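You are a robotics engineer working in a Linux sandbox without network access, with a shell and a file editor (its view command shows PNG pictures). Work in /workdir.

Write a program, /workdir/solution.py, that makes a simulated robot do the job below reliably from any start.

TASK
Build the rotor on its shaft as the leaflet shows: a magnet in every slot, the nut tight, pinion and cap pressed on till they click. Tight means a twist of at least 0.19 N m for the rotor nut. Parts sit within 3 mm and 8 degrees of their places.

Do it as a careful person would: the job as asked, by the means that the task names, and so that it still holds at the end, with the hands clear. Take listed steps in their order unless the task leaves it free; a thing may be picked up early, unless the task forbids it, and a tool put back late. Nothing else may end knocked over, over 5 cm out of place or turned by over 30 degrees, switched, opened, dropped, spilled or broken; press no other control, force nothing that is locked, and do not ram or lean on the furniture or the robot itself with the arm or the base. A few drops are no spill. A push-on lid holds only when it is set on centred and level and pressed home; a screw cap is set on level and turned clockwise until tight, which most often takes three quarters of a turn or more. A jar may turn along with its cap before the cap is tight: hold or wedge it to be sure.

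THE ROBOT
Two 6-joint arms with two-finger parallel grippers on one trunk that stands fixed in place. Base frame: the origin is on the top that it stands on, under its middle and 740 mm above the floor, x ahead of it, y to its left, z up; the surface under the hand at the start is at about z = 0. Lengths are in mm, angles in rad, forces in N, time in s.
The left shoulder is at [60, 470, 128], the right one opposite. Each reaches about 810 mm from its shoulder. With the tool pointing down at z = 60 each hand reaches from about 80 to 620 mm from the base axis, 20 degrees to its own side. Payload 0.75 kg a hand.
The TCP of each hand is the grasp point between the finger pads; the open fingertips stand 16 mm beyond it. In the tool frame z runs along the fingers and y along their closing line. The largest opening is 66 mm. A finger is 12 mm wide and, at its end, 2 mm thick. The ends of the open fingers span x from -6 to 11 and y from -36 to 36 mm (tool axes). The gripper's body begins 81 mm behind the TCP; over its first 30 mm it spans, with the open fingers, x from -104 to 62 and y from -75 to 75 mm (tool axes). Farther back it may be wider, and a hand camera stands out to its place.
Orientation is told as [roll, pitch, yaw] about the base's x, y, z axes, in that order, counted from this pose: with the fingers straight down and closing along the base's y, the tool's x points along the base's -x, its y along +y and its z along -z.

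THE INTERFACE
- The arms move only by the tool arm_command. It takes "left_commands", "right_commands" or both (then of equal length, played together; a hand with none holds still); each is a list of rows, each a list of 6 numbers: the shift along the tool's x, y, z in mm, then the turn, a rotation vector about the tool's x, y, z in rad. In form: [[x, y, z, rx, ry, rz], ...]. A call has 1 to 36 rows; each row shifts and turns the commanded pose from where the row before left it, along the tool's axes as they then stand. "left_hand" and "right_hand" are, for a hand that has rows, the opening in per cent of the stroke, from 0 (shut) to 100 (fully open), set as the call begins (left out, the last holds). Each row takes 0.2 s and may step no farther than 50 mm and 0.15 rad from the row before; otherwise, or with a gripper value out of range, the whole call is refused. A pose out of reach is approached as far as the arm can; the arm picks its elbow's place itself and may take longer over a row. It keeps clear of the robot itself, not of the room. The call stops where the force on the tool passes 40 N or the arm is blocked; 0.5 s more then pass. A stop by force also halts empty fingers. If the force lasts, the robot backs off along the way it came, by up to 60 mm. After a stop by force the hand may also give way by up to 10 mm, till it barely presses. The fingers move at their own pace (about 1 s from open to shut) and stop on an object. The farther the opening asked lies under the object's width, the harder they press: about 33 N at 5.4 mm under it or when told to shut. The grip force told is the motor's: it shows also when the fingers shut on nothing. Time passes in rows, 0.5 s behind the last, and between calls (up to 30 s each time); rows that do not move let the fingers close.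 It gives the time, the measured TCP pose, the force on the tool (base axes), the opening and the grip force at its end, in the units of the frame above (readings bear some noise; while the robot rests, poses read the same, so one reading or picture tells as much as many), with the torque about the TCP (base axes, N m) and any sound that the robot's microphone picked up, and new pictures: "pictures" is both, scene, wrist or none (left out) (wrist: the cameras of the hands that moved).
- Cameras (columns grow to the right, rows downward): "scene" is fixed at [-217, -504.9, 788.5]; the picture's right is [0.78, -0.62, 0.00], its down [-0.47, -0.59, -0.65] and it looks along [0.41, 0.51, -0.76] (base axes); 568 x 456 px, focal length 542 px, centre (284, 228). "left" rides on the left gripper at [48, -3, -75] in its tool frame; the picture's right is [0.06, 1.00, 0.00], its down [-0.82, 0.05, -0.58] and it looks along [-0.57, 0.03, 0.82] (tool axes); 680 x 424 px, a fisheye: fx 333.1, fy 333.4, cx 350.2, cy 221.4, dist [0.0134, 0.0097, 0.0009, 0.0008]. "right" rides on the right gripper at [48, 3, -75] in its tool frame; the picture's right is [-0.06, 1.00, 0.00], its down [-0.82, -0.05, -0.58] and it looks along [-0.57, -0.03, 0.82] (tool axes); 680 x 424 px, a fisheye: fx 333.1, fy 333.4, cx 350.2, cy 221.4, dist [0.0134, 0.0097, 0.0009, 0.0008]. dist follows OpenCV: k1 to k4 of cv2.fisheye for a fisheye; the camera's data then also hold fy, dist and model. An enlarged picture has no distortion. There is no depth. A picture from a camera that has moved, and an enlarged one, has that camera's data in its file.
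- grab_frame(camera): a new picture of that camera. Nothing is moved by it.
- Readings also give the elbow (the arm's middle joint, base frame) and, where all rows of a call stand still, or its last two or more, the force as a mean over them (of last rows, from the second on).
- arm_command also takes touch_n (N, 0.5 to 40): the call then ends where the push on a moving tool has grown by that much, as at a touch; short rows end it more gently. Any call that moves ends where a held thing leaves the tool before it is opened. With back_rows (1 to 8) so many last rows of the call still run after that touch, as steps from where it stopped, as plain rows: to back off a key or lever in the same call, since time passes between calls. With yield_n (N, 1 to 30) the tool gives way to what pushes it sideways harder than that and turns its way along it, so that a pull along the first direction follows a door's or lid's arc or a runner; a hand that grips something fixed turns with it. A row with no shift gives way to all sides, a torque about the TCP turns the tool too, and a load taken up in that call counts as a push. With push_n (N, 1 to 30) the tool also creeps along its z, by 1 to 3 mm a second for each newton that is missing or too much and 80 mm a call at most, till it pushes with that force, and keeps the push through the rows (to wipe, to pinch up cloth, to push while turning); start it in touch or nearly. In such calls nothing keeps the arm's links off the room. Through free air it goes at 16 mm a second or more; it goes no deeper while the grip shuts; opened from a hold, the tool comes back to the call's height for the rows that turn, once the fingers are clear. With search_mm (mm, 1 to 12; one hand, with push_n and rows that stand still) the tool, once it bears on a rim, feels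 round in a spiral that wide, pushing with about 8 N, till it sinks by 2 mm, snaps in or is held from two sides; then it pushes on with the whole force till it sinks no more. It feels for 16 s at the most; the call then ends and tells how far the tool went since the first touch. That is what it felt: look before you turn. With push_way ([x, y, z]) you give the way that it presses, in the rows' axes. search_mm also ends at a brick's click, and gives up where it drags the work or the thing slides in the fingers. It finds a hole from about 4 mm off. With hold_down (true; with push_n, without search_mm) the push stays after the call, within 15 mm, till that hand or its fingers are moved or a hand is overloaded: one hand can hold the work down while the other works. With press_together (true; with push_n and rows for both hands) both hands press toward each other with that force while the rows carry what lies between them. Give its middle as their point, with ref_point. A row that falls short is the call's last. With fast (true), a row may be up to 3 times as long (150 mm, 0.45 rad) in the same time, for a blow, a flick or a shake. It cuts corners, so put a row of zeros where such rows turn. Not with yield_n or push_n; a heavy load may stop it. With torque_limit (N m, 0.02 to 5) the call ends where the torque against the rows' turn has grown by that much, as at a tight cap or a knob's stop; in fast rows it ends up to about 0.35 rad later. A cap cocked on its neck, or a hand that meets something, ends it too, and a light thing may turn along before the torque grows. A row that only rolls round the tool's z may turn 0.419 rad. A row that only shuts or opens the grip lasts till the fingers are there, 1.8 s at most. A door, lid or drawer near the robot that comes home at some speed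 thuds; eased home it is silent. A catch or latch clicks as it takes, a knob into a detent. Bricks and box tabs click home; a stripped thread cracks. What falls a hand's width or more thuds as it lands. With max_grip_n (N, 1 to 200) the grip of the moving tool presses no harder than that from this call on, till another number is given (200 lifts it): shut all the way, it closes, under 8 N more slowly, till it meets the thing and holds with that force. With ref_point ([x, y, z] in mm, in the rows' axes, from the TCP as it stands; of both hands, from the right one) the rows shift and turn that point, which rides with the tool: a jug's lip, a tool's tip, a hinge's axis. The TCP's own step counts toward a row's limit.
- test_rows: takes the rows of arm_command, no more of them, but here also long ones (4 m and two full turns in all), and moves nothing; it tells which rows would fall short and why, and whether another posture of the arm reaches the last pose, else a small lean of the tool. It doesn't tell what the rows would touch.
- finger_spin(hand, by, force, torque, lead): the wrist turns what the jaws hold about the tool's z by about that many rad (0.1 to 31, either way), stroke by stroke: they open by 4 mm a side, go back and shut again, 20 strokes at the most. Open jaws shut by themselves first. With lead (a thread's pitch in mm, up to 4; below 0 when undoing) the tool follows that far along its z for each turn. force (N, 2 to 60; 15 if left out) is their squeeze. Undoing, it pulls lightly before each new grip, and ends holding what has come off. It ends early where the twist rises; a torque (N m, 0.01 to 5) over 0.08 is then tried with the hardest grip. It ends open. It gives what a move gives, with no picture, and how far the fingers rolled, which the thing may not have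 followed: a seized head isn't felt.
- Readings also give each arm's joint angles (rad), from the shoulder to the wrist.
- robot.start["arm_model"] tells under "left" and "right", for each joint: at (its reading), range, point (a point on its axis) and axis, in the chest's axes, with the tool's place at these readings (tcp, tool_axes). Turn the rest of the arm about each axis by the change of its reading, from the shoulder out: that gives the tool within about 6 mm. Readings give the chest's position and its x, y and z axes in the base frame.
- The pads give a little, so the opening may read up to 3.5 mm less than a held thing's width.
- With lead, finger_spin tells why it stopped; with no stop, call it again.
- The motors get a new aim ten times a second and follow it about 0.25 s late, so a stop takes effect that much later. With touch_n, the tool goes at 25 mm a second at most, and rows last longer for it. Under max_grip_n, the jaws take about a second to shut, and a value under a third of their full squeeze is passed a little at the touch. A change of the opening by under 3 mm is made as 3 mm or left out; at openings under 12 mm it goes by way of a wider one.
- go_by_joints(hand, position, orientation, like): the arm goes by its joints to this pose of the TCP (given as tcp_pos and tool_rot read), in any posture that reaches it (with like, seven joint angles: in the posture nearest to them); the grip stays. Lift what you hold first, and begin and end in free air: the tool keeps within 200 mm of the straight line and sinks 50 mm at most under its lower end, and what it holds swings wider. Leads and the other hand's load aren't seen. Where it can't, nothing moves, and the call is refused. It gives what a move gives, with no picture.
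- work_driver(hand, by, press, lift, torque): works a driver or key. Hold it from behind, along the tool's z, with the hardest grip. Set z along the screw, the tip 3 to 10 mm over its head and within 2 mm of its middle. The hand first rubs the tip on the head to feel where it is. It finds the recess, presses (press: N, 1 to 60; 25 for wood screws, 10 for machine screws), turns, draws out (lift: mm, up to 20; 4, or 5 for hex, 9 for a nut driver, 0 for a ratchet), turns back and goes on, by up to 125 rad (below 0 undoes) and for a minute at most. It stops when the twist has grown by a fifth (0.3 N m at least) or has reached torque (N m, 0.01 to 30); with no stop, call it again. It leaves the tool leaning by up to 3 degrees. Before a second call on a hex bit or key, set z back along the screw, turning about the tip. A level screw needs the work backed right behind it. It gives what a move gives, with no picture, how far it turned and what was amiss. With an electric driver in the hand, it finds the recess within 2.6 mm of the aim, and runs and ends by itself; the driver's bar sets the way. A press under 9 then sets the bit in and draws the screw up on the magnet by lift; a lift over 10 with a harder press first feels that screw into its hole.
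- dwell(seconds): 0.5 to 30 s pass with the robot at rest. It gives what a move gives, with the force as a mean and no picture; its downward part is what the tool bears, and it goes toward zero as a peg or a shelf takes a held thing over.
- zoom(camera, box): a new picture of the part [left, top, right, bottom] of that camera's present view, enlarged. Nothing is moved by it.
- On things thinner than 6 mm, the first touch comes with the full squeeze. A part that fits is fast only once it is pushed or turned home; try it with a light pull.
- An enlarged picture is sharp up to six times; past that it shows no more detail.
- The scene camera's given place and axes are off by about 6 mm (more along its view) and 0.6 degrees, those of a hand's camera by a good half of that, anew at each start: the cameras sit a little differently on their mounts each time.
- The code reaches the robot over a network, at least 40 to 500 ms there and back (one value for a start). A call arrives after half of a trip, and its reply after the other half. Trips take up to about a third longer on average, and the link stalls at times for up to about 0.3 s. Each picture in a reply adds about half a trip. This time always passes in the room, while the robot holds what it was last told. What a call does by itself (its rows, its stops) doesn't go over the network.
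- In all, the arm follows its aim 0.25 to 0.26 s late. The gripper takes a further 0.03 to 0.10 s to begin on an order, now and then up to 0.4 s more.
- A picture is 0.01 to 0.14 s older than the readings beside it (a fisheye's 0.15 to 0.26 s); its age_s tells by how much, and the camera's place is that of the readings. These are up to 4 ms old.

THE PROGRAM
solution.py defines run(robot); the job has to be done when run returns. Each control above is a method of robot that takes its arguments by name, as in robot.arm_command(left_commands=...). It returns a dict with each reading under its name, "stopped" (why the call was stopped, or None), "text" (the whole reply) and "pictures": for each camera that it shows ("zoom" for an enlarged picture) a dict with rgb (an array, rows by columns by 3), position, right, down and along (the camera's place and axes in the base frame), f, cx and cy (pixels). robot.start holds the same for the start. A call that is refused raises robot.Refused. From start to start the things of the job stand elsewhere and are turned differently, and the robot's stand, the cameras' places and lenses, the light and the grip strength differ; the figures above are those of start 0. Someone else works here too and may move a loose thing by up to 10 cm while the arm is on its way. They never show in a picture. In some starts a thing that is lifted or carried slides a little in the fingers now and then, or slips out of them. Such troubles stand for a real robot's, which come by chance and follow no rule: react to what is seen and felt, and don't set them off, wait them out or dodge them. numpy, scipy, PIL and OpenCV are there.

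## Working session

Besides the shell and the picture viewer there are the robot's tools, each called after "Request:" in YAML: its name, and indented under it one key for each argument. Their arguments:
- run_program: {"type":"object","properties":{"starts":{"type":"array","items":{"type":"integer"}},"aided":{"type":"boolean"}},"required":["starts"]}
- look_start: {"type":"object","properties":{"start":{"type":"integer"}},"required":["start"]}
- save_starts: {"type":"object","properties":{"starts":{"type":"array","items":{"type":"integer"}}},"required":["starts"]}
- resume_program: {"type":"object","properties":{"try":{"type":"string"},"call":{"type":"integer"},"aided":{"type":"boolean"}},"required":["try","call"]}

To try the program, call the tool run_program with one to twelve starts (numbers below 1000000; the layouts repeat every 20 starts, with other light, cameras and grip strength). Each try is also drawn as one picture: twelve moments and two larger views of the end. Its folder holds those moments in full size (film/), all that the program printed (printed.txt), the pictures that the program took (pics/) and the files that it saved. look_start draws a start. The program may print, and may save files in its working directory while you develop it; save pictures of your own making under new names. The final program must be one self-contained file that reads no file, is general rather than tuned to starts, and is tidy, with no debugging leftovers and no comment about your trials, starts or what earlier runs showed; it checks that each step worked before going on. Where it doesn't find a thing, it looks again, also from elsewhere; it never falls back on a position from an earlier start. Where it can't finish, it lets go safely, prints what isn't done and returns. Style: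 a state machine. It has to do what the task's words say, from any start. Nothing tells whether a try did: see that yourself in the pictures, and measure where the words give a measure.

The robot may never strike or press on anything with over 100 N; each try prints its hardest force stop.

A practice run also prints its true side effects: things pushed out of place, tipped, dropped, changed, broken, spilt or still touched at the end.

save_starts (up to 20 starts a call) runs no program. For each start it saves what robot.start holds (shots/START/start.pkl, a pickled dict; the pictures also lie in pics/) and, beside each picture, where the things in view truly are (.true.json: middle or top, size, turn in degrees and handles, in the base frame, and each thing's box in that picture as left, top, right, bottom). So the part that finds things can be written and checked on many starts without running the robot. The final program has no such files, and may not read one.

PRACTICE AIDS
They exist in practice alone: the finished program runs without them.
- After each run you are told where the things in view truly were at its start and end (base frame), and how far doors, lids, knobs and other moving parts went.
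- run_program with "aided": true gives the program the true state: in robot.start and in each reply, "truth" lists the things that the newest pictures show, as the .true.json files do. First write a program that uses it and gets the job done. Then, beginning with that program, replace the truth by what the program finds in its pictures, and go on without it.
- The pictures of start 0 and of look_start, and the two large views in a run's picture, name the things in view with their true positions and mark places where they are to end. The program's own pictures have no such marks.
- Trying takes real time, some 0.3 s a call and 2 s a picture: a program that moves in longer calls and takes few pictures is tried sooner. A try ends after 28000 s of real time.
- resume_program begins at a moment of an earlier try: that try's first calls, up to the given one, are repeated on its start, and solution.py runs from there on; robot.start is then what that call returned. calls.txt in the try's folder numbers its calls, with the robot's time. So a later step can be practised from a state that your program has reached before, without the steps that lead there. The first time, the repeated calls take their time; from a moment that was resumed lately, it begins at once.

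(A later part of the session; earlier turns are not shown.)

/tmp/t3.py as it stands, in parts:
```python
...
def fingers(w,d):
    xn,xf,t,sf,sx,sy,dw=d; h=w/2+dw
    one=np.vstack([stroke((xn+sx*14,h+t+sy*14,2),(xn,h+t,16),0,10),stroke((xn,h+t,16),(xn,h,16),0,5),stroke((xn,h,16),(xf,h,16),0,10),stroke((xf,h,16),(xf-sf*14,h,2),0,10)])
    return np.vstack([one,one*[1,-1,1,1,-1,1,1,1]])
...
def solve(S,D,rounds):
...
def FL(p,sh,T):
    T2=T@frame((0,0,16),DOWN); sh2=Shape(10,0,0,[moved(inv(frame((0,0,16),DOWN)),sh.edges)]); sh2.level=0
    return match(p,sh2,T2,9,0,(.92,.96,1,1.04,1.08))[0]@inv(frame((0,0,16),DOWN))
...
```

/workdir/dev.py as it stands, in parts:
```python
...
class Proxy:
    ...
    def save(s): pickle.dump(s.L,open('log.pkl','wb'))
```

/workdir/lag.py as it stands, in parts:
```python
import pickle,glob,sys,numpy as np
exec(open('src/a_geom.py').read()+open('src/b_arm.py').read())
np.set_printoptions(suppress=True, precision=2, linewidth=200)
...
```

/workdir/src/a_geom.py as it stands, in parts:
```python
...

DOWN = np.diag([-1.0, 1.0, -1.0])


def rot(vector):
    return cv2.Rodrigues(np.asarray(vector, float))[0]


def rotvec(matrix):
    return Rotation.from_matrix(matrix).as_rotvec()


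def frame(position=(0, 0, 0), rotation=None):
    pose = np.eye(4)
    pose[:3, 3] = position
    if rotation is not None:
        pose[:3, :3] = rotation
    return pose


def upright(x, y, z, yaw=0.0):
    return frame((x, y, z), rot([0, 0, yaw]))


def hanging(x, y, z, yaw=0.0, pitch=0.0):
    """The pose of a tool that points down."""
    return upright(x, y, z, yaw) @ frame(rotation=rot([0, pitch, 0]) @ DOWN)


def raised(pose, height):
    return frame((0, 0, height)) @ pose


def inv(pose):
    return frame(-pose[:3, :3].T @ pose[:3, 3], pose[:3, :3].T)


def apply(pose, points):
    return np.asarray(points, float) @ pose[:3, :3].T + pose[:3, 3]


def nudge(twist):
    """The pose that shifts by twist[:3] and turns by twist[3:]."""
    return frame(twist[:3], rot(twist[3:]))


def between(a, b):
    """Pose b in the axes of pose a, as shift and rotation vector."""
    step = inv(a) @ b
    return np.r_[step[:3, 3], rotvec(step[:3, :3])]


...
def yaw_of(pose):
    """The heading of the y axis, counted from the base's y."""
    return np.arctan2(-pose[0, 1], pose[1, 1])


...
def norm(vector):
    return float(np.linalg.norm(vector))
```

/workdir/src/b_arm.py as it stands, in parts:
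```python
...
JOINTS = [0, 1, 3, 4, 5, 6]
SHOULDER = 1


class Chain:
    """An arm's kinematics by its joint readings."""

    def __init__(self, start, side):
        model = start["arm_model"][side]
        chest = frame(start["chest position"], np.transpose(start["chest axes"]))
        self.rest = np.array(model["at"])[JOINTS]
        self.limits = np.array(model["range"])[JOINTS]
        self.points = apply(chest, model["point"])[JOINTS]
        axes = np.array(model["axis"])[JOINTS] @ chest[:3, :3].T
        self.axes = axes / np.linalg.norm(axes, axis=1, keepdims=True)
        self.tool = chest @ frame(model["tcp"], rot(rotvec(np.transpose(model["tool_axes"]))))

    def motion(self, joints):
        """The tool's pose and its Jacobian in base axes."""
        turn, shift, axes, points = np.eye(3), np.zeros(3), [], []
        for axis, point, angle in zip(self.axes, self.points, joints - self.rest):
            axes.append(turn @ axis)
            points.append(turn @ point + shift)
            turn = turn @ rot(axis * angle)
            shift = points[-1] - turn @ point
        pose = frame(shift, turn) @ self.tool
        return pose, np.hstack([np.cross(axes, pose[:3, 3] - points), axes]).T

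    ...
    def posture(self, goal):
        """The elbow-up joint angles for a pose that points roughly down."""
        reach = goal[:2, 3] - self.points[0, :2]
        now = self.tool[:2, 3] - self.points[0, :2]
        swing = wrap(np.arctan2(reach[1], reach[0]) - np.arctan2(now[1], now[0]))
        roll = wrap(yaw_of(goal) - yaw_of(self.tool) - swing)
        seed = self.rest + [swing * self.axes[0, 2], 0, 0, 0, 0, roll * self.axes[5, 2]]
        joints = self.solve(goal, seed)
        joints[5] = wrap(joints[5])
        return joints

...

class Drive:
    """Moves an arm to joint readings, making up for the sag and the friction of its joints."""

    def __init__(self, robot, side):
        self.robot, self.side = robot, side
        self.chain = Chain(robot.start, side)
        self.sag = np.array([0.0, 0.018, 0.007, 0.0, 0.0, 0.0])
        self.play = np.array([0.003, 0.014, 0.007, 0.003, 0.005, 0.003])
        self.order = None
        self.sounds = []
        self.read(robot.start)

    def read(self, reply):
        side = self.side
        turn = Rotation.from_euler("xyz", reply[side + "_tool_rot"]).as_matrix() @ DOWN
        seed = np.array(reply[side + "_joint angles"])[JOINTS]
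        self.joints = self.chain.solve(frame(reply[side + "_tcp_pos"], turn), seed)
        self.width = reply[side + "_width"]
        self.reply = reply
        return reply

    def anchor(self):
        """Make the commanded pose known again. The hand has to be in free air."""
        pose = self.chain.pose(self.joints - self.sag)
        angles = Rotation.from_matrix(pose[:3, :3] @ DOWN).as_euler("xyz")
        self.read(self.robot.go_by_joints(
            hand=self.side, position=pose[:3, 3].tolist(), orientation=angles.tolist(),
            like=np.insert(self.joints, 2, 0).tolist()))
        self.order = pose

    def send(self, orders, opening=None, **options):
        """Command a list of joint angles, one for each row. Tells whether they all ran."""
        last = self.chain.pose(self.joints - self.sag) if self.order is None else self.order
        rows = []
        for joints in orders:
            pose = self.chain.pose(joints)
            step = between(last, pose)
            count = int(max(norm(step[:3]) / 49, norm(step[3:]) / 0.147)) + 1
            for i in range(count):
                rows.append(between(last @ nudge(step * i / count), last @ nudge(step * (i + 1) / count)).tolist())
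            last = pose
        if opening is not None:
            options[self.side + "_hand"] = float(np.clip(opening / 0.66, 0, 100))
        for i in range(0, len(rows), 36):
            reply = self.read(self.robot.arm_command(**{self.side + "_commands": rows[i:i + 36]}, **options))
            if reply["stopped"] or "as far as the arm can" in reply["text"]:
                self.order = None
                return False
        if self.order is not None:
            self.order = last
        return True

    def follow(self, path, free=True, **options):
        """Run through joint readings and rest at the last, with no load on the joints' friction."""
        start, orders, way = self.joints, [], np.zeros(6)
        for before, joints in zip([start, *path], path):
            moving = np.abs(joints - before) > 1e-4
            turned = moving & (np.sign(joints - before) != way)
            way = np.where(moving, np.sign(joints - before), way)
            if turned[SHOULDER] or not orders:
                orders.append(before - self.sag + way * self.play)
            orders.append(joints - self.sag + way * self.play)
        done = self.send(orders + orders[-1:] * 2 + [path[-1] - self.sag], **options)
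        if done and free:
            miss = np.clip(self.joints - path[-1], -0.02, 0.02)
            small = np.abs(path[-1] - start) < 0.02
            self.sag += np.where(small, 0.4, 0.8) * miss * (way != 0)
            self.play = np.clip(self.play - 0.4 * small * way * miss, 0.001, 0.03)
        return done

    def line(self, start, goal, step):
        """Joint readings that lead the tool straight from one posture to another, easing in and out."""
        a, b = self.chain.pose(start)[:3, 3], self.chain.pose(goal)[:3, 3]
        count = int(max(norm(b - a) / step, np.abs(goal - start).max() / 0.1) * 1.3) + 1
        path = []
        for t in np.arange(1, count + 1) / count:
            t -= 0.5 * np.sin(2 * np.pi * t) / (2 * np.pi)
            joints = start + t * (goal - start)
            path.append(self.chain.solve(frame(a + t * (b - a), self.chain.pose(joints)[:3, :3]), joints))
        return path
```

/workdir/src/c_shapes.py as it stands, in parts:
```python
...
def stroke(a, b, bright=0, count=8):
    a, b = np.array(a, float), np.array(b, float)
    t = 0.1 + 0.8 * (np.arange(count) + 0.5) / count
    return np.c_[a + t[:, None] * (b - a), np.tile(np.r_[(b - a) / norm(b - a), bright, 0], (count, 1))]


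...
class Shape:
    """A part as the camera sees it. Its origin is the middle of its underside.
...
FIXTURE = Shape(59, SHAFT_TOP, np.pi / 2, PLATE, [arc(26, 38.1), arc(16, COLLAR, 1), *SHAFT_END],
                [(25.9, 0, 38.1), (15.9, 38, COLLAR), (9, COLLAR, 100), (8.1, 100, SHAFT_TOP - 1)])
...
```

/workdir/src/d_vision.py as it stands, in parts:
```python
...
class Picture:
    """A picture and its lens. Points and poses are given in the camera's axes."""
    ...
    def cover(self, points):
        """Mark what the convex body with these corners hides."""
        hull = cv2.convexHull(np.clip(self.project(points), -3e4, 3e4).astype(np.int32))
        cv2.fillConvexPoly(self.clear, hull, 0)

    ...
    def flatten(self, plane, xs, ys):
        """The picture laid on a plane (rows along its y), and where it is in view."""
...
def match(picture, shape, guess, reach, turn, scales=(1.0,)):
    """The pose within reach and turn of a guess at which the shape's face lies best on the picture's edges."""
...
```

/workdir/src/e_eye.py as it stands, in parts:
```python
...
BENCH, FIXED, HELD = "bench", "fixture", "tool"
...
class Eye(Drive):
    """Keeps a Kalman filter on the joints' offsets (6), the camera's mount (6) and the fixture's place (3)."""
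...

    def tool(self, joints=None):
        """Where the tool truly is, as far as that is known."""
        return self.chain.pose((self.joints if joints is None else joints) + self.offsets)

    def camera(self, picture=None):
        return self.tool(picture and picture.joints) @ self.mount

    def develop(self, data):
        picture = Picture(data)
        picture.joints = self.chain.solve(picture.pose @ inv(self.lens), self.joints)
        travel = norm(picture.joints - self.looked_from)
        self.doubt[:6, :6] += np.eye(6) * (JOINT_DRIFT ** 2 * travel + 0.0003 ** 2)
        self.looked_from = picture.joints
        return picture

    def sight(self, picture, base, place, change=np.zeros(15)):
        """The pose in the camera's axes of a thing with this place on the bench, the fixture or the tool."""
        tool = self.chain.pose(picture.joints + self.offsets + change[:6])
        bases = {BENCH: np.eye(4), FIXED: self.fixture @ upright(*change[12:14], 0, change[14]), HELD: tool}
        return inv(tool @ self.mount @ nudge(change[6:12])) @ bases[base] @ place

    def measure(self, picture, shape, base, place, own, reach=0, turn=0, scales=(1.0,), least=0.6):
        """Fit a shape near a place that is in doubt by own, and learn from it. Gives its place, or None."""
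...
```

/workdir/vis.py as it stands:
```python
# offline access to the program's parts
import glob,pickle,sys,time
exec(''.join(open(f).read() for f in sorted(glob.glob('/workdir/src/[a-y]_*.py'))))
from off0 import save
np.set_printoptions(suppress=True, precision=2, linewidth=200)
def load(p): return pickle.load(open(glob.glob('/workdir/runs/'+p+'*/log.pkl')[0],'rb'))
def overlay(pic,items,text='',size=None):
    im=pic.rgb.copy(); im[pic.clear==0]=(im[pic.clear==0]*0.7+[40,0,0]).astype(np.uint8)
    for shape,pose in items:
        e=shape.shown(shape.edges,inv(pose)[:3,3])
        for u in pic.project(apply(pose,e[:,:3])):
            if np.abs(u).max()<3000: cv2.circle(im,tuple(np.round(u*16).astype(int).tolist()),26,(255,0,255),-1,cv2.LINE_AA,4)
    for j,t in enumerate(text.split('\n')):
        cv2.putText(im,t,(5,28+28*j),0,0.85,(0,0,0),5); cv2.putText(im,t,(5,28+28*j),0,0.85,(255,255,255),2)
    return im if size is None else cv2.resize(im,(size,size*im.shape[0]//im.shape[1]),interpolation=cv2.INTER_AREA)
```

View /tmp/a.png

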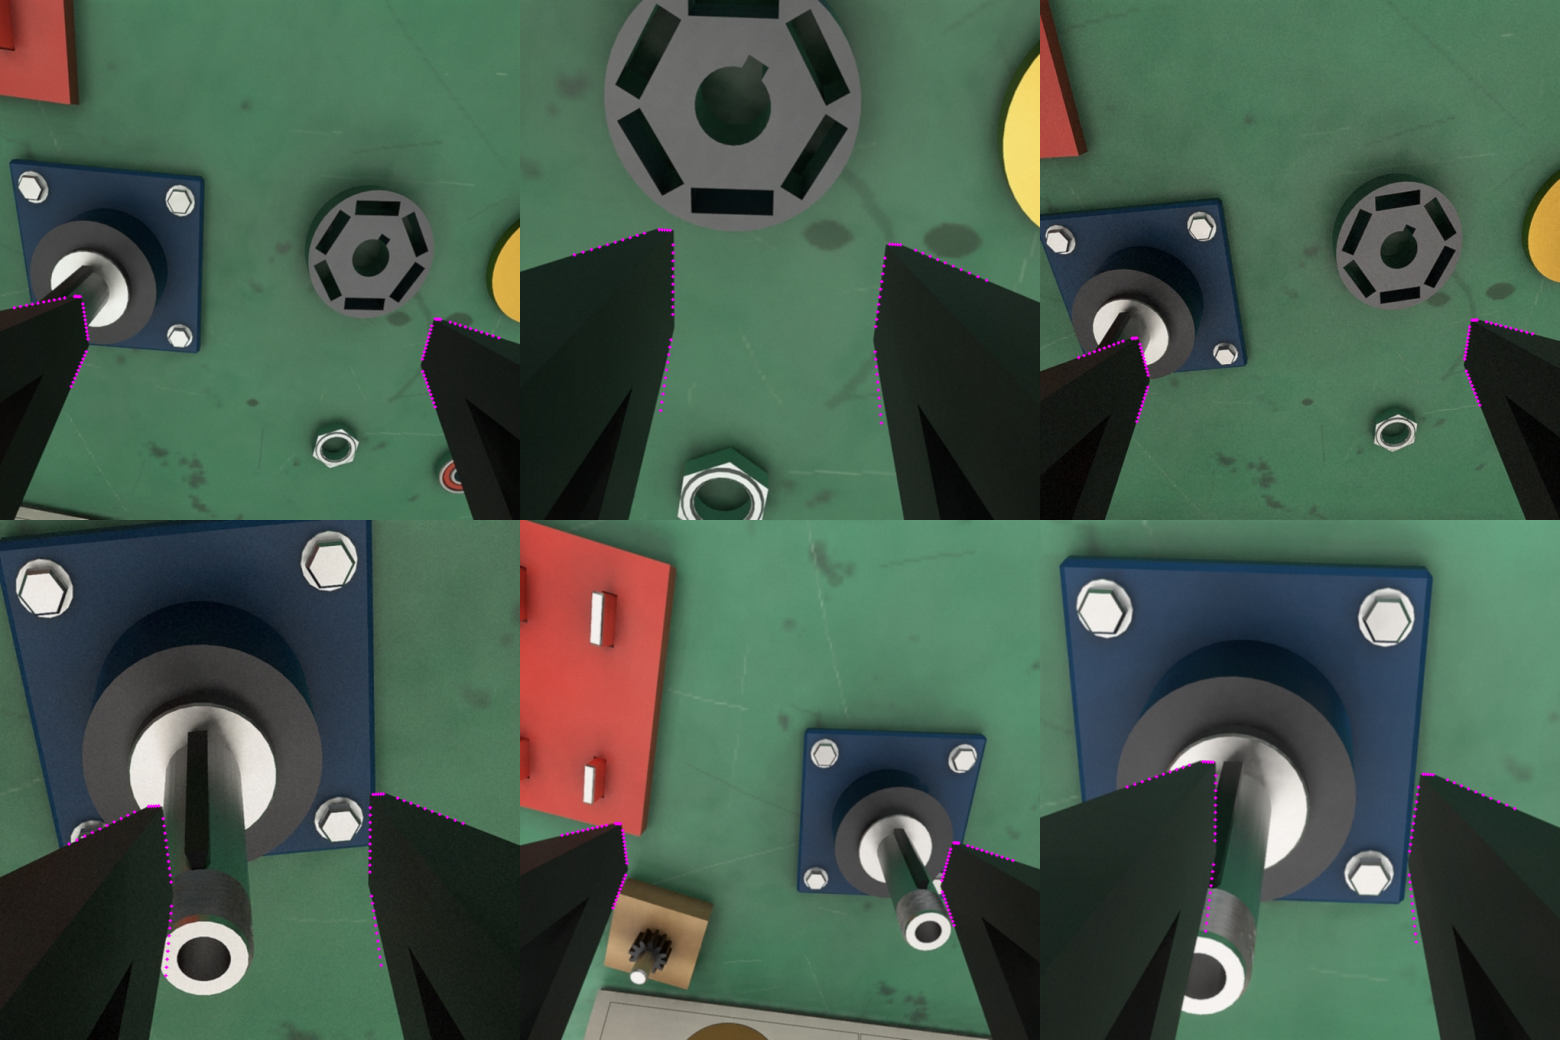

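```bash
cd /workdir && sed -i 's/xn,xf,t,sf,sx,sy,dw=d; h=w\/2+dw/xn,xf,t,sf,sx,sy,si=d; h=w\/2/; s/stroke((xf,h,16),(xf-sf\*14,h,2),0,10)/stroke((xf,h,16),(xf-sf*14,h+si*14,2),0,10)/; s/^D=np.array.*/D=np.array([8.3,-1.7,1.56,0.25,0.2,0.44,0.03])/' /tmp/t3.py && cat > /tmp/t4.py <<'E'
import sys; sys.path.insert(0,'/tmp')
from t3 import *
D=solve(S,D,(1,.6,.3,.3)); M=np.array([between(s[0],s[2]) for s in S])*[1,1,1,1e3,1e3,1e3]; print(M.mean(0),M.std(0))
L=load('006'); mount=pickle.load(open('/tmp/mount14r.pkl','rb'))
for i in (33,35,141,143,149):
    p=Picture(L[i][2]['pictures']['zoom']); sh=Shape(10,0,0,[fingers(66,D)]); T=inv(mount)
    f=Fit(p,sh,T,np.diag(np.square([3,3,3,.001,.001,.001])),FL(p,sh,T)); print(f.twist,f.quality,f.seen)
E
python3 /tmp/t4.py
```

```text
1 [ 8.27 -1.92  1.55  0.28  0.2   0.44  0.07] 0.05119953264638434
0.6 [ 8.21 -1.89  1.55  0.31  0.2   0.46  0.08] 0.03227039608422706
0.3 [ 7.39 -2.73  1.55  0.31  0.2   0.45  0.08] 0.031797002731417445
0.3 [ 7.39 -2.73  1.55  0.31  0.2   0.45  0.08] 0.03182454250231006
[0.06 1.   0.97 0.2  0.16 0.04] [2.4  1.44 2.65 3.77 2.98 4.37]
[ 1.04  0.03 -0.82  0.    0.   -0.  ] 0.8852459016393442 0.8714285714285714
[ 1.04  0.03 -0.81  0.    0.   -0.  ] 0.9016393442622951 0.8714285714285714
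[ 1.06  0.04 -0.85  0.    0.   -0.  ] 1.0 0.8714285714285714
[ 1.05  0.05 -0.83  0.    0.   -0.  ] 0.9836065573770492 0.8714285714285714
[ 1.05  0.05 -0.83  0.    0.   -0.  ] 1.0 0.8714285714285714
```

```bash
cd /workdir && python3 - <<'E'
s=open('src/a_geom.py').read()
a=s.index('def hanging'); b=s.index('def raised')
s=s[:a]+'''def pitched(pose, angle):
    return pose @ frame(rotation=rot([0, angle, 0]))


'''+s[b:]
s=s.replace("DOWN = np.diag([-1.0, 1.0, -1.0])\n\n\n","")
open('src/a_geom.py','w').write(s)
s=open('src/b_arm.py').read()
s=s.replace("SHOULDER = 1\n","""SHOULDER = 1
DOWN = np.diag([-1.0, 1.0, -1.0])
# A hand's pose is that of its fingertips' middle, with z up the fingers and the camera toward -x.
TIPS = frame((0, 0, 16), DOWN)
""")
s=s.replace('''self.tool = chest @ frame(model["tcp"], rot(rotvec(np.transpose(model["tool_axes"]))))''','''self.hand = chest @ frame(model["tcp"], rot(rotvec(np.transpose(model["tool_axes"])))) @ TIPS''')
s=s.replace("self.tool","self.hand").replace("The tool's pose","The hand's pose").replace("a pose that points roughly down","a hand that points roughly down")
a=s.index('class Drive')
s=s[:a]+'''class Drive:
    """Moves an arm to joint readings, making up for the sag and the friction of its joints."""

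    def __init__(self, robot, side):
        self.robot, self.side = robot, side
        self.chain = Chain(robot.start, side)
        self.more_sag, self.more_play = np.zeros(6), np.zeros(6)
        self.order, self.anchored = None, False
        self.read(robot.start)

    def read(self, reply):
        side = self.side
        turn = Rotation.from_euler("xyz", reply[side + "_tool_rot"]).as_matrix() @ DOWN
        seed = np.array(reply[side + "_joint angles"])[JOINTS]
        self.joints = self.chain.solve(frame(reply[side + "_tcp_pos"], turn) @ TIPS, seed)
        self.width = reply[side + "_width"]
        self.reply = reply
        return reply

    def aim(self, joints, way=0):
        """The command under which the joints come to these readings when they move that way (0: hold)."""
        lever = norm(self.chain.pose(joints)[:2, 3] - self.chain.points[0, :2])
        sag = np.array([0, 0.05 * lever - 2, 7, 0, 0, 0]) / 1000 + self.more_sag
        play = np.array([2.6, 0.022 * lever + 7, 7, 2.8, 4.5, 2.8]) / 1000 + self.more_play
        return joints - sag + way * play

    def anchor(self):
        """Make the commanded pose known again. The hand has to be in free air."""
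        pose = self.chain.pose(self.aim(self.joints)) @ inv(TIPS)
        position = np.round(pose[:3, 3], 1)
        angles = np.round(Rotation.from_matrix(pose[:3, :3] @ DOWN).as_euler("xyz"), 3)
        self.read(self.robot.go_by_joints(hand=self.side, position=position.tolist(), orientation=angles.tolist(),
                                          like=np.insert(self.joints, 2, 0).tolist()))
        self.order = frame(position, Rotation.from_euler("xyz", angles).as_matrix() @ DOWN)
        self.anchored = True

    def lose_order(self):
        self.order, self.anchored = self.chain.pose(self.aim(self.joints)) @ inv(TIPS), False

    def send(self, orders, opening=None, **options):
        """Command a list of joint angles, one for each row. Tells whether they all ran."""
        rows = []
        for joints in orders:
            pose = self.chain.pose(joints) @ inv(TIPS)
            step = between(self.order, pose)
            for left in range(int(max(norm(step[:3]) / 48, norm(step[3:]) / 0.145)) + 1, 0, -1):
                row = between(self.order, pose) / left
                rows.append([*np.round(row[:3], 1).tolist(), *np.round(row[3:], 4).tolist()])
                self.order = self.order @ nudge(rows[-1])
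        if opening is not None:
            options[self.side + "_hand"] = float(np.clip(opening / 0.66, 0, 100))
        for part in np.array_split(np.array(rows), -(-len(rows) // 36)):
            reply = self.read(self.robot.arm_command(**{self.side + "_commands": part.tolist()}, **options))
            if reply["stopped"] or "as far as the arm can" in reply["text"]:
                self.lose_order()
                return False
        return True

    def follow(self, path, free=True, **options):
        """Run through joint readings and rest at the last, with no load on the joints' friction."""
        start, orders, way = self.joints, [], np.zeros(6)
        for before, joints in zip([start, *path], path):
            was = way
            way = np.where(np.abs(joints - before) > 1e-4, np.sign(joints - before), way)
            if way[SHOULDER] != was[SHOULDER] or not orders:
                orders.append(self.aim(before, way))
            orders.append(self.aim(joints, way))
        done = self.send(orders + orders[-1:] + [self.aim(path[-1])] * 2, **options)
        if done and free and self.anchored:
            miss = np.clip(self.joints - path[-1], -0.01, 0.01) * [0, 1, 1, 0, 0.5, 0]
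            self.more_sag += 0.2 * miss * (way != 0)
            self.more_play = np.clip(self.more_play - 0.12 * way * miss, -0.004, 0.008)
        return done

    def line(self, start, goal, step):
        """Joint readings that lead the hand straight from one posture to another, easing in and out."""
        a, b = self.chain.pose(start)[:3, 3], self.chain.pose(goal)[:3, 3]
        count = int(max(norm(b - a) / step, np.abs(goal - start).max() / 0.1) * 1.3) + 1
        path = []
        for t in np.arange(1, count + 1) / count:
            t -= 0.4 * np.sin(2 * np.pi * t) / (2 * np.pi)
            joints = start + t * (goal - start)
            path.append(self.chain.solve(frame(a + t * (b - a), self.chain.pose(joints)[:3, :3]), joints))
        return path
'''
open('src/b_arm.py','w').write(s)
s=open('src/e_eye.py').read()
s=s.replace("def tool(","def hand(").replace("self.tool(","self.hand(").replace("the tool","the hand").replace("tool = ","hand = ").replace("HELD: tool","HELD: hand").replace("inv(tool @","inv(hand @").replace('"tool"','"hand"')
open('src/e_eye.py','w').write(s)
s=open('src/c_shapes.py').read()
s+='''

def fingers(opening):
    """The outline of the fingertips, in the hand's axes."""
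    y = opening / 2
    corners = [(-11.2, y + 7.85, 14), (-8.4, y + 1.55, 0), (-8.4, y, 0), (1.7, y, 0), (6.0, y + 1.1, 14)]
    one = np.vstack([stroke(a, b, -1, count) for a, b, count in zip(corners, corners[1:], (10, 4, 12, 10))])
    shape = Shape(10, 0, 0, [one, one * [1, -1, 1, 1, -1, 1, -1, 1]])
    shape.level = 0.0
    return shape


def finger_bodies(opening):
    """For each finger the corners of a convex body that holds it, with a margin."""
    y = opening / 2
    one = np.array([(x, y + dy, z) for xs, ys, z in (((-9.4, 2.7), (-0.7, 2.5), -0.7), ((-24, 26), (0, 34), 66))
                    for x in xs for dy in ys])
    return one, one * [1, -1, 1]
'''
open('src/c_shapes.py','w').write(s)
E
cat > /tmp/t5.py <<'E'
import sys; sys.path.insert(0,'/workdir')
from vis import *
XS,YS=np.arange(-70,420,1.0),np.arange(-420,420,1.0)
def mask(e,p,w):
    for b in finger_bodies(w): p.cover(apply(inv(e.mount),b))
def calibrated(f):
    L=pickle.load(open(f,'rb'))
    class R: start=L[0][2]
    for side in('left','right'):
        e=Eye(R,side); P=[];Z=[]
        for i,(n,k,r) in enumerate(L):
            if side+'_width' in r and n!='grab_frame': e.read(r)
            if k.get('camera')==side:
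                p=e.develop(list(r['pictures'].values())[0]); p.w=e.width; (Z if n=='zoom' else P).append(p)
        if len(Z)<2: continue
        r=e.measure(Z[1],fingers(66),HELD,np.eye(4),[.05]*3+[1e-3]*3,9,0,(.93,.965,1,1.035,1.07)); q0=e.last_fit[0].quality
        for p in P: mask(e,p,66); cv2.circle(p.clear,(350,221),480,0,220)
        im,seen=P[3].flatten(inv(e.camera(P[3])),XS,YS); blue=(im[...,2]>1.15*im[...,1])&(im[...,2]>1.4*im[...,0])&seen
        sc=cv2.blur(blue.astype(np.float32),(90,90)); y,x=np.unravel_index(sc.argmax(),sc.shape); e.fixture=upright(XS[x],YS[y],0,np.pi)
        Q=[]
        for j,p in enumerate(Z[1::-1]):
            mask(e,p,66); e.doubt[:6,:6]+=np.eye(6)*.004**2*j
            if j==0:
                st,yaw=match(p,FIXTURE,e.sight(p,FIXED,np.eye(4)),25,1,(0.92,.96,1,1.04,1.08)); w=e.camera(p)@st; e.fixture=upright(w[0,3],w[1,3],0,yaw_of(w))
            r=e.measure(p,FIXTURE,FIXED,np.eye(4),[.02]*3+[2e-4]*3,15,0.1,(0.92,.96,1,1.04,1.08)); Q+=[e.last_fit[0].quality,e.last_fit[1]]
        yield e,P[:3],[q0]+Q
if __name__=='__main__':
  ims=[]
  for f in sorted(glob.glob('runs/011*/log.pkl')):
    for e,P,Q in calibrated(f):
        print(f[14:16],e.side[0],np.array(Q),e.fixture[:2,3],np.degrees(yaw_of(e.fixture)).round(1),(e.offsets*1e3).round(0))
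        if len(ims)<6:
          for p in P:
            im,seen=p.flatten(inv(e.camera(p))@frame((0,0,10)),XS,YS); im=(im*(0.4+0.6*seen[...,None])).astype(np.uint8)
            ims.append(im[340:] if e.side=='left' else im[:500])
  save(ims,'/tmp/a.png',3)
E
python3 /tmp/t5.py
```

```text
20 l [0.93 0.82 5.53 0.8  2.69] [180.08 -66.41] 178.3 [  1. -11.  15.  64.  16.  -7.]
20 r [0.94 0.8  2.96 0.84 1.56] [211.15 -57.74] -179.7 [  0.  12. -10.  -4. -48.  18.]
22 l [1.   0.83 5.27 0.87 3.32] [194.58  34.23] 179.5 [  1.   2.  -2.  65. -23. -49.]
22 r [1.   0.86 0.54 0.84 4.02] [203.29  40.19] -179.7 [ -1.   1.  -4. -12. -23.  53.]
23 l [1.   0.87 2.11 0.85 3.4 ] [193.11  33.68] 179.8 [ -1.   7.  -3.  37.   6. -15.]
23 r [1.   0.82 2.34 0.78 0.71] [197.3  42.3] -179.6 [ -1.  -6.   1.  43. -18.  -3.]
24 l [1.   0.84 1.9  0.84 6.94] [192.93  36.58] -179.8 [  1.   5.   2.  33.   8. -45.]
24 r [1.   0.85 1.29 0.81 1.43] [190.69  40.61] -179.3 [-1. -2. 11. 19. 20.  0.]
25 l [0.99 0.84 4.01 0.85 6.29] [211.19  45.94] -178.8 [  8.  11.  -1. -60. -20. -37.]
25 r [0.97 0.87 0.95 0.81 1.16] [205.24  39.27] 179.4 [  2.   3.  -5. -22. -17. -24.]
26 l [1.   0.85 4.69 0.88 0.66] [203.23  34.45] 179.6 [ -1.   8.  -7.  39. -48.   9.]
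26 r [1.   0.86 1.54 0.79 1.37] [207.34  38.98] 179.9 [  2.  11.   1. -31. -24.  28.]
27 l [1.   0.32 0.61 0.36 0.62] [143.8 -14.4] 180.0 [-0. -0. -0. -0. -0. -0.]
27 r [1.   0.78 3.14 0.8  4.29] [138.59  -6.37] 179.9 [ -4.  -4.   3.  40.  33. -36.]
28 l [1.   0.85 0.06 0.87 3.9 ] [197.65  39.4 ] -179.7 [  2.   3.  -5.  -1.   5. -22.]
28 r [1.   0.86 3.83 0.85 5.47] [199.91  45.27] -178.2 [ -2.  -1.  -1.  43. -44.  49.]
```

View /tmp/a.png

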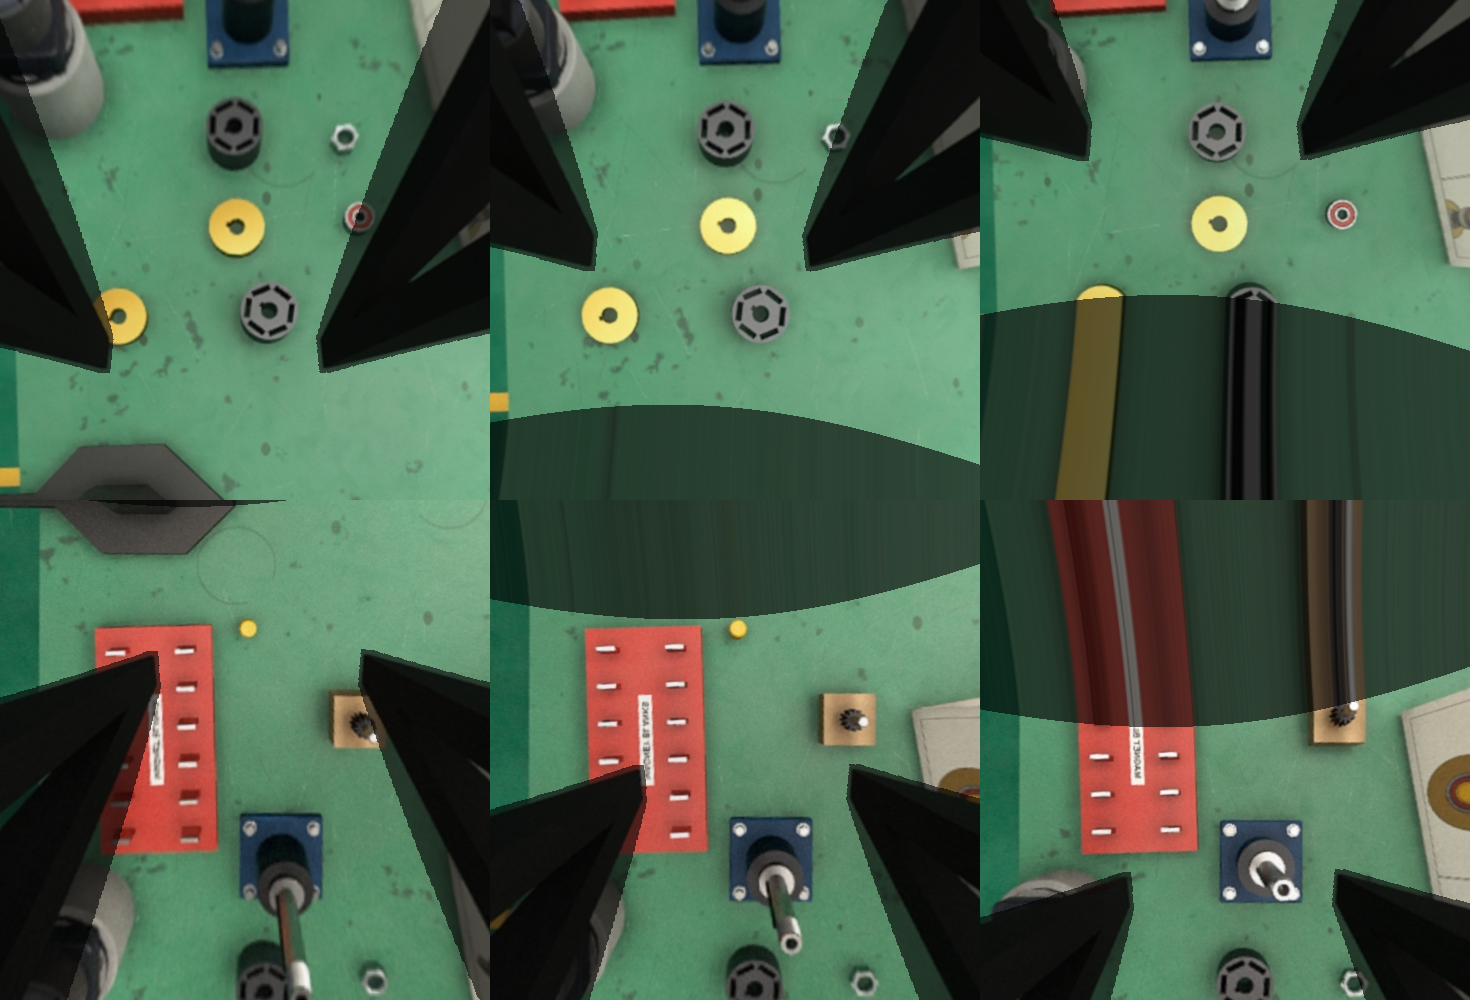

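```bash
cd /workdir && cat > /tmp/t6.py <<'E'
import sys,json; sys.path.insert(0,'/workdir')
from vis import *
XS,YS=np.arange(-70,520,1.0),np.arange(-420,420,1.0); ims=[]
for s in range(20):
    st=pickle.load(open(f'shots/{s}/start.pkl','rb')); p=Picture(st['pictures']['scene'])
    im,seen=p.flatten(inv(p.pose)@frame((0,0,5)),XS,YS); blue=(im[...,2]>1.2*im[...,1])&(im[...,2]>1.7*im[...,0])&seen; blue[:,:130]=0; blue[:,400:]=0
    sc=cv2.blur(blue.astype(np.float32),(86,86)); y,x=np.unravel_index(sc.argmax(),sc.shape); f=np.array([XS[x],YS[y]])
    print(s,f.astype(int),int(np.hypot(*(f-[60,470]))),int(np.hypot(*(f-[60,-470]))),end=' | ')
    ims.append(np.ascontiguousarray(im.astype(np.uint8).transpose(1,0,2)[::-1,::-1]))
save(ims,'/tmp/a.png',5,0.42)
E
python3 /tmp/t6.py
```

```text
0 [197 -60] 547 432 | 1 [204  35] 458 525 | 2 [199  53] 439 541 | 3 [189  39] 449 525 | 4 [187  38] 450 523 | 5 [176  35] 450 518 | 6 [200  56] 437 544 | 7 [160  -9] 489 471 | 8 [195  34] 456 521 | 9 [201  30] 462 519 | 10 [201  42] 450 531 | 11 [209  32] 462 523 | 12 [188  32] 456 518 | 13 [199 -87] 574 407 | 14 [167 -19] 500 463 | 15 [187  38] 450 523 | 16 [186  23] 464 508 | 17 [196  42] 449 529 | 18 [197  -4] 493 485 | 19 [200  35] 456 524 | 
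```

View /tmp/a.png

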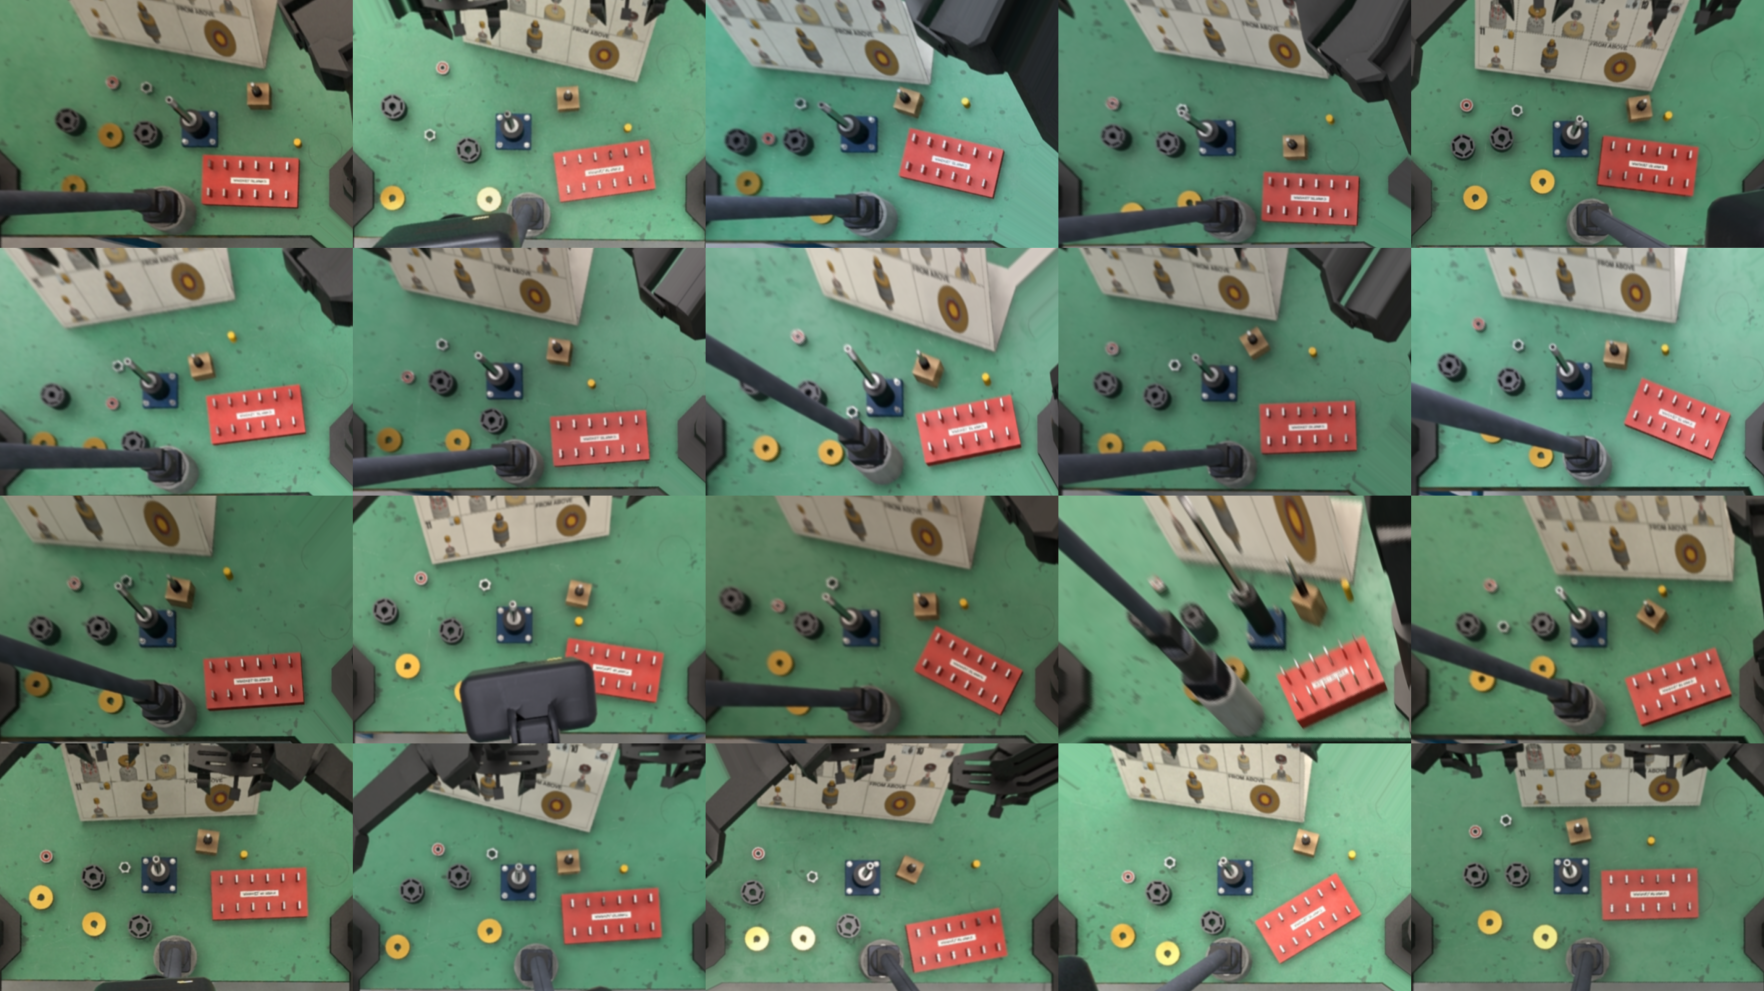

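```bash
cd /workdir && sed -i 's/((-24, 26), (0, 34), 66)/((-24, 26), (4, 34), 66)/' src/c_shapes.py && cat > src/f_bench.py <<'E'


# ---------------------------------------------------------------- finding things on the bench

XS, YS = np.arange(-60.0, 460), np.arange(-430.0, 430)
MAP_LEVEL = 12.0
BENCH_COLOUR = np.array([100.0, 165.0, 125.0])

# What each kind shows from above: a colour, and the radii between which it lies.
LOOKS = {
    "fixture": [("blue", 30, 40)],
    "ring": [("warm", 12, 24), ("cool", 0, 5), ("cool", 33, 40), ("green", 33, 40)],
    "core": [("grey", 11, 25), ("dim", 0, 25), ("green", 35, 41)],
    "nut": [("grey", 9, 12), ("dull", 0, 5), ("green", 18, 24)],
    "bearing": [("reddish", 8.5, 11.5), ("green", 20, 26)],
    "cap": [("warm", 0, 6), ("green", 15, 20)],
    "block": [("warm", 17, 23), ("dim", 0, 8), ("cool", 36, 41), ("green", 38, 44)],
}


class BenchMap:
    """The bench from above, pieced together from a hand's pictures; a millimetre to a pixel."""

    def __init__(self, arm, pictures):
        x, y = np.meshgrid(XS, YS)
        image, best = np.zeros((*x.shape, 3), np.float32), np.zeros(x.shape)
        for picture in pictures:
            camera = arm.camera(picture)
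            flat, seen = picture.flatten(inv(camera) @ frame((0, 0, MAP_LEVEL)), XS, YS)
            steep = seen * np.cos(np.arctan2(np.hypot(x - camera[0, 3], y - camera[1, 3]), camera[2, 3]))
            bench = (steep > 0.75) & (flat[..., 1] > 1.15 * flat[..., 0]) & (flat[..., 1] > flat[..., 2])
            if bench.any():
                take = steep > np.maximum(best, 0.55)
                image[take], best[take] = flat[take] * BENCH_COLOUR / np.median(flat[bench], axis=0), steep[take]
        self.image, self.seen = image, best > 0
        r, g, b = image.transpose(2, 0, 1) + 1
        green = (g > 1.3 * r) & (g > 1.1 * b)
        red = r > 1.6 * g
        warm = (r > 0.85 * g) & (b < 0.8 * r) & ~red
        blue = (b > 1.1 * g) & (b > 1.5 * r)
        self.colours = {"green": green, "red": red, "reddish": (r > 1.2 * g) & (b > 0.65 * g), "warm": warm,
                        "cool": ~warm, "blue": blue, "grey": ~(green | red | warm | blue),
                        "dim": r < 170, "dull": r < 110, "pale": ~green & (b > 90) & (g > 110)}

    def share(self, colour, inner, outer):
        """For each place, the share of a ring about it that has this colour; what is not seen counts half."""
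        radius = np.hypot(*np.mgrid[-int(outer):int(outer) + 1, -int(outer):int(outer) + 1])
        ring = ((radius >= inner) & (radius <= outer)).astype(np.float32)
        values = np.where(self.seen, self.colours[colour], 0.5).astype(np.float32)
        return cv2.filter2D(values, -1, ring / ring.sum())

    def find(self, kind, least=0.35):
        """The places that look like this kind of thing, with their scores, the likeliest first."""
        score = np.prod([self.share(*zone) for zone in LOOKS[kind]], axis=0)
        score = cv2.GaussianBlur(score, (0, 0), 1.5)
        found = []
        while len(found) < 4:
            _, peak, _, (i, j) = cv2.minMaxLoc(score)
            if peak < least:
                break
            found.append((np.array([XS[i], YS[j]]), peak))
            cv2.circle(score, (i, j), 30, 0, -1)
        return found

    def largest(self, colour, gaps):
        """The places of the largest patch of a colour, with gaps up to this size closed."""
        mask = cv2.morphologyEx((self.colours[colour] & self.seen).astype(np.uint8), cv2.MORPH_OPEN, np.ones((5, 5)))
        mask = cv2.morphologyEx(mask, cv2.MORPH_CLOSE, np.ones((gaps, gaps)))
        count, labels, stats, _ = cv2.connectedComponentsWithStats(mask)
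        j, i = np.nonzero(labels == 1 + stats[1:, cv2.CC_STAT_AREA].argmax()) if count > 1 else ([], [])
        return np.c_[XS[i], YS[j]]

    def tray(self):
        """The pose of the red tray, x along its rows, or None."""
        places = self.largest("red", 15)
        if len(places) < 8000:
            return None
        (x, y), size, angle = cv2.minAreaRect(places.astype(np.float32))
        self.tray_size = size
        return upright(x, y, 0, np.radians(angle + 90 * (size[1] > size[0])))
E
cat > /tmp/t7.py <<'E'
import sys; sys.path.insert(0,'/tmp')
from t5 import *
from vis import XS,YS
ims=[]
for f in sorted(glob.glob('runs/011*/log.pkl')):
    for e,P,Q in calibrated(f):
        t=time.time(); m=BenchMap(e,P); im=np.ascontiguousarray(np.clip(m.image,0,255).astype(np.uint8)); line=f[14:16]+e.side[0]
        for kind in (('ring','core','nut','bearing') if e.side=='left' else ('cap','block'))+('fixture',):
            F=m.find(kind,0.12); line+=' %s %s'%(kind[:3],[int(s*100) for p,s in F])
            for p,s in F:
                if s>0.3: c=(int(p[0]-XS[0]),int(p[1]-YS[0])); cv2.circle(im,c,3,(255,0,255),-1); cv2.putText(im,kind[:3]+'%d'%(s*100),(c[0]+10,c[1]-12),0,0.8,(255,255,255),2)
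        if e.side=='right': T=m.tray(); line+=' tray %s %s %.1f'%(np.array(m.tray_size),T[:2,3],np.degrees(yaw_of(T)))
        print(line,'%.2f'%(time.time()-t)); ims.append(im[380:] if e.side=='left' else im[:480])
save(ims[:12],'/tmp/a.png',4,0.7)
E
python3 /tmp/t7.py
```

```text
20l rin [88, 85, 30, 23] cor [92, 86, 46, 46] nut [85, 56, 54, 45] bea [81, 52, 48, 47] fix [65, 50, 50, 50] 0.40
20r cap [99, 58, 57, 57] blo [99, 95, 93, 27] fix [73, 50, 50, 50] tray [225.77 115.02] [  86.63 -181.45] 88.4 0.33
22l rin [87, 86, 25, 24] cor [93, 90, 53, 53] nut [93, 44, 43, 42] bea [81, 51, 50, 49] fix [72, 50, 50, 50] 0.42
22r cap [99, 58, 58, 58] blo [99, 93, 71, 25] fix [65, 50, 50, 50] tray [223.36 113.28] [ 133.41 -180.6 ] 77.1 0.32
23l rin [81, 66, 45, 26] cor [98, 92, 53, 51] nut [90, 48, 40, 39] bea [81, 52, 52, 44] fix [71, 50, 50, 50] 0.44
23r cap [99, 65, 58, 58] blo [99, 89, 80, 24] fix [65, 50, 50, 50] tray [224.32 115.64] [  51.28 -182.65] 87.2 0.36
24l rin [85, 83, 39, 21] cor [96, 92, 52, 51] nut [90, 50, 41, 40] bea [78, 51, 50, 50] fix [69, 50, 50, 50] 0.40
24r cap [99, 58, 57, 57] blo [99, 94, 92, 25] fix [65, 50, 50, 50] tray [223.18 113.3 ] [ 127.9  -140.93] 83.7 0.31
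25l rin [83, 49, 38, 23] cor [94, 93, 55, 51] nut [91, 52, 52, 44] bea [79, 51, 50, 49] fix [72, 50, 50, 50] 0.39
25r cap [99, 56, 56, 56] blo [99, 99, 97, 26] fix [66, 50, 50, 50] tray [113.83 223.19] [ 139.19 -192.93] 95.7 0.32
26l rin [83, 81, 26, 24] cor [96, 94, 52, 51] nut [91, 44, 44, 41] bea [82, 52, 51, 48] fix [72, 50, 50, 50] 0.41
26r cap [99, 58, 58, 58] blo [98, 96, 93, 27] fix [65, 50, 50, 50] tray [115.43 226.14] [  70.84 -187.21] 93.5 0.34
27l rin [89, 82, 33, 26] cor [95, 87, 55, 51] nut [87, 56, 50, 40] bea [79, 50, 48, 42] fix [68, 50, 50, 50] 0.41
27r cap [99, 55, 55, 55] blo [99, 98, 82, 23] fix [65, 50, 50, 50] tray [114.62 224.03] [  61.06 -204.45] 100.7 0.33
28l rin [77, 77, 32, 26] cor [96, 95, 56, 51] nut [93, 51, 41, 39] bea [87, 51, 50, 49] fix [71, 50, 50, 50] 0.42
28r cap [99, 57, 54, 54] blo [99, 92, 92, 29] fix [66, 50, 50, 50] tray [112.65 223.69] [ 101.94 -172.35] 94.2 0.32
```

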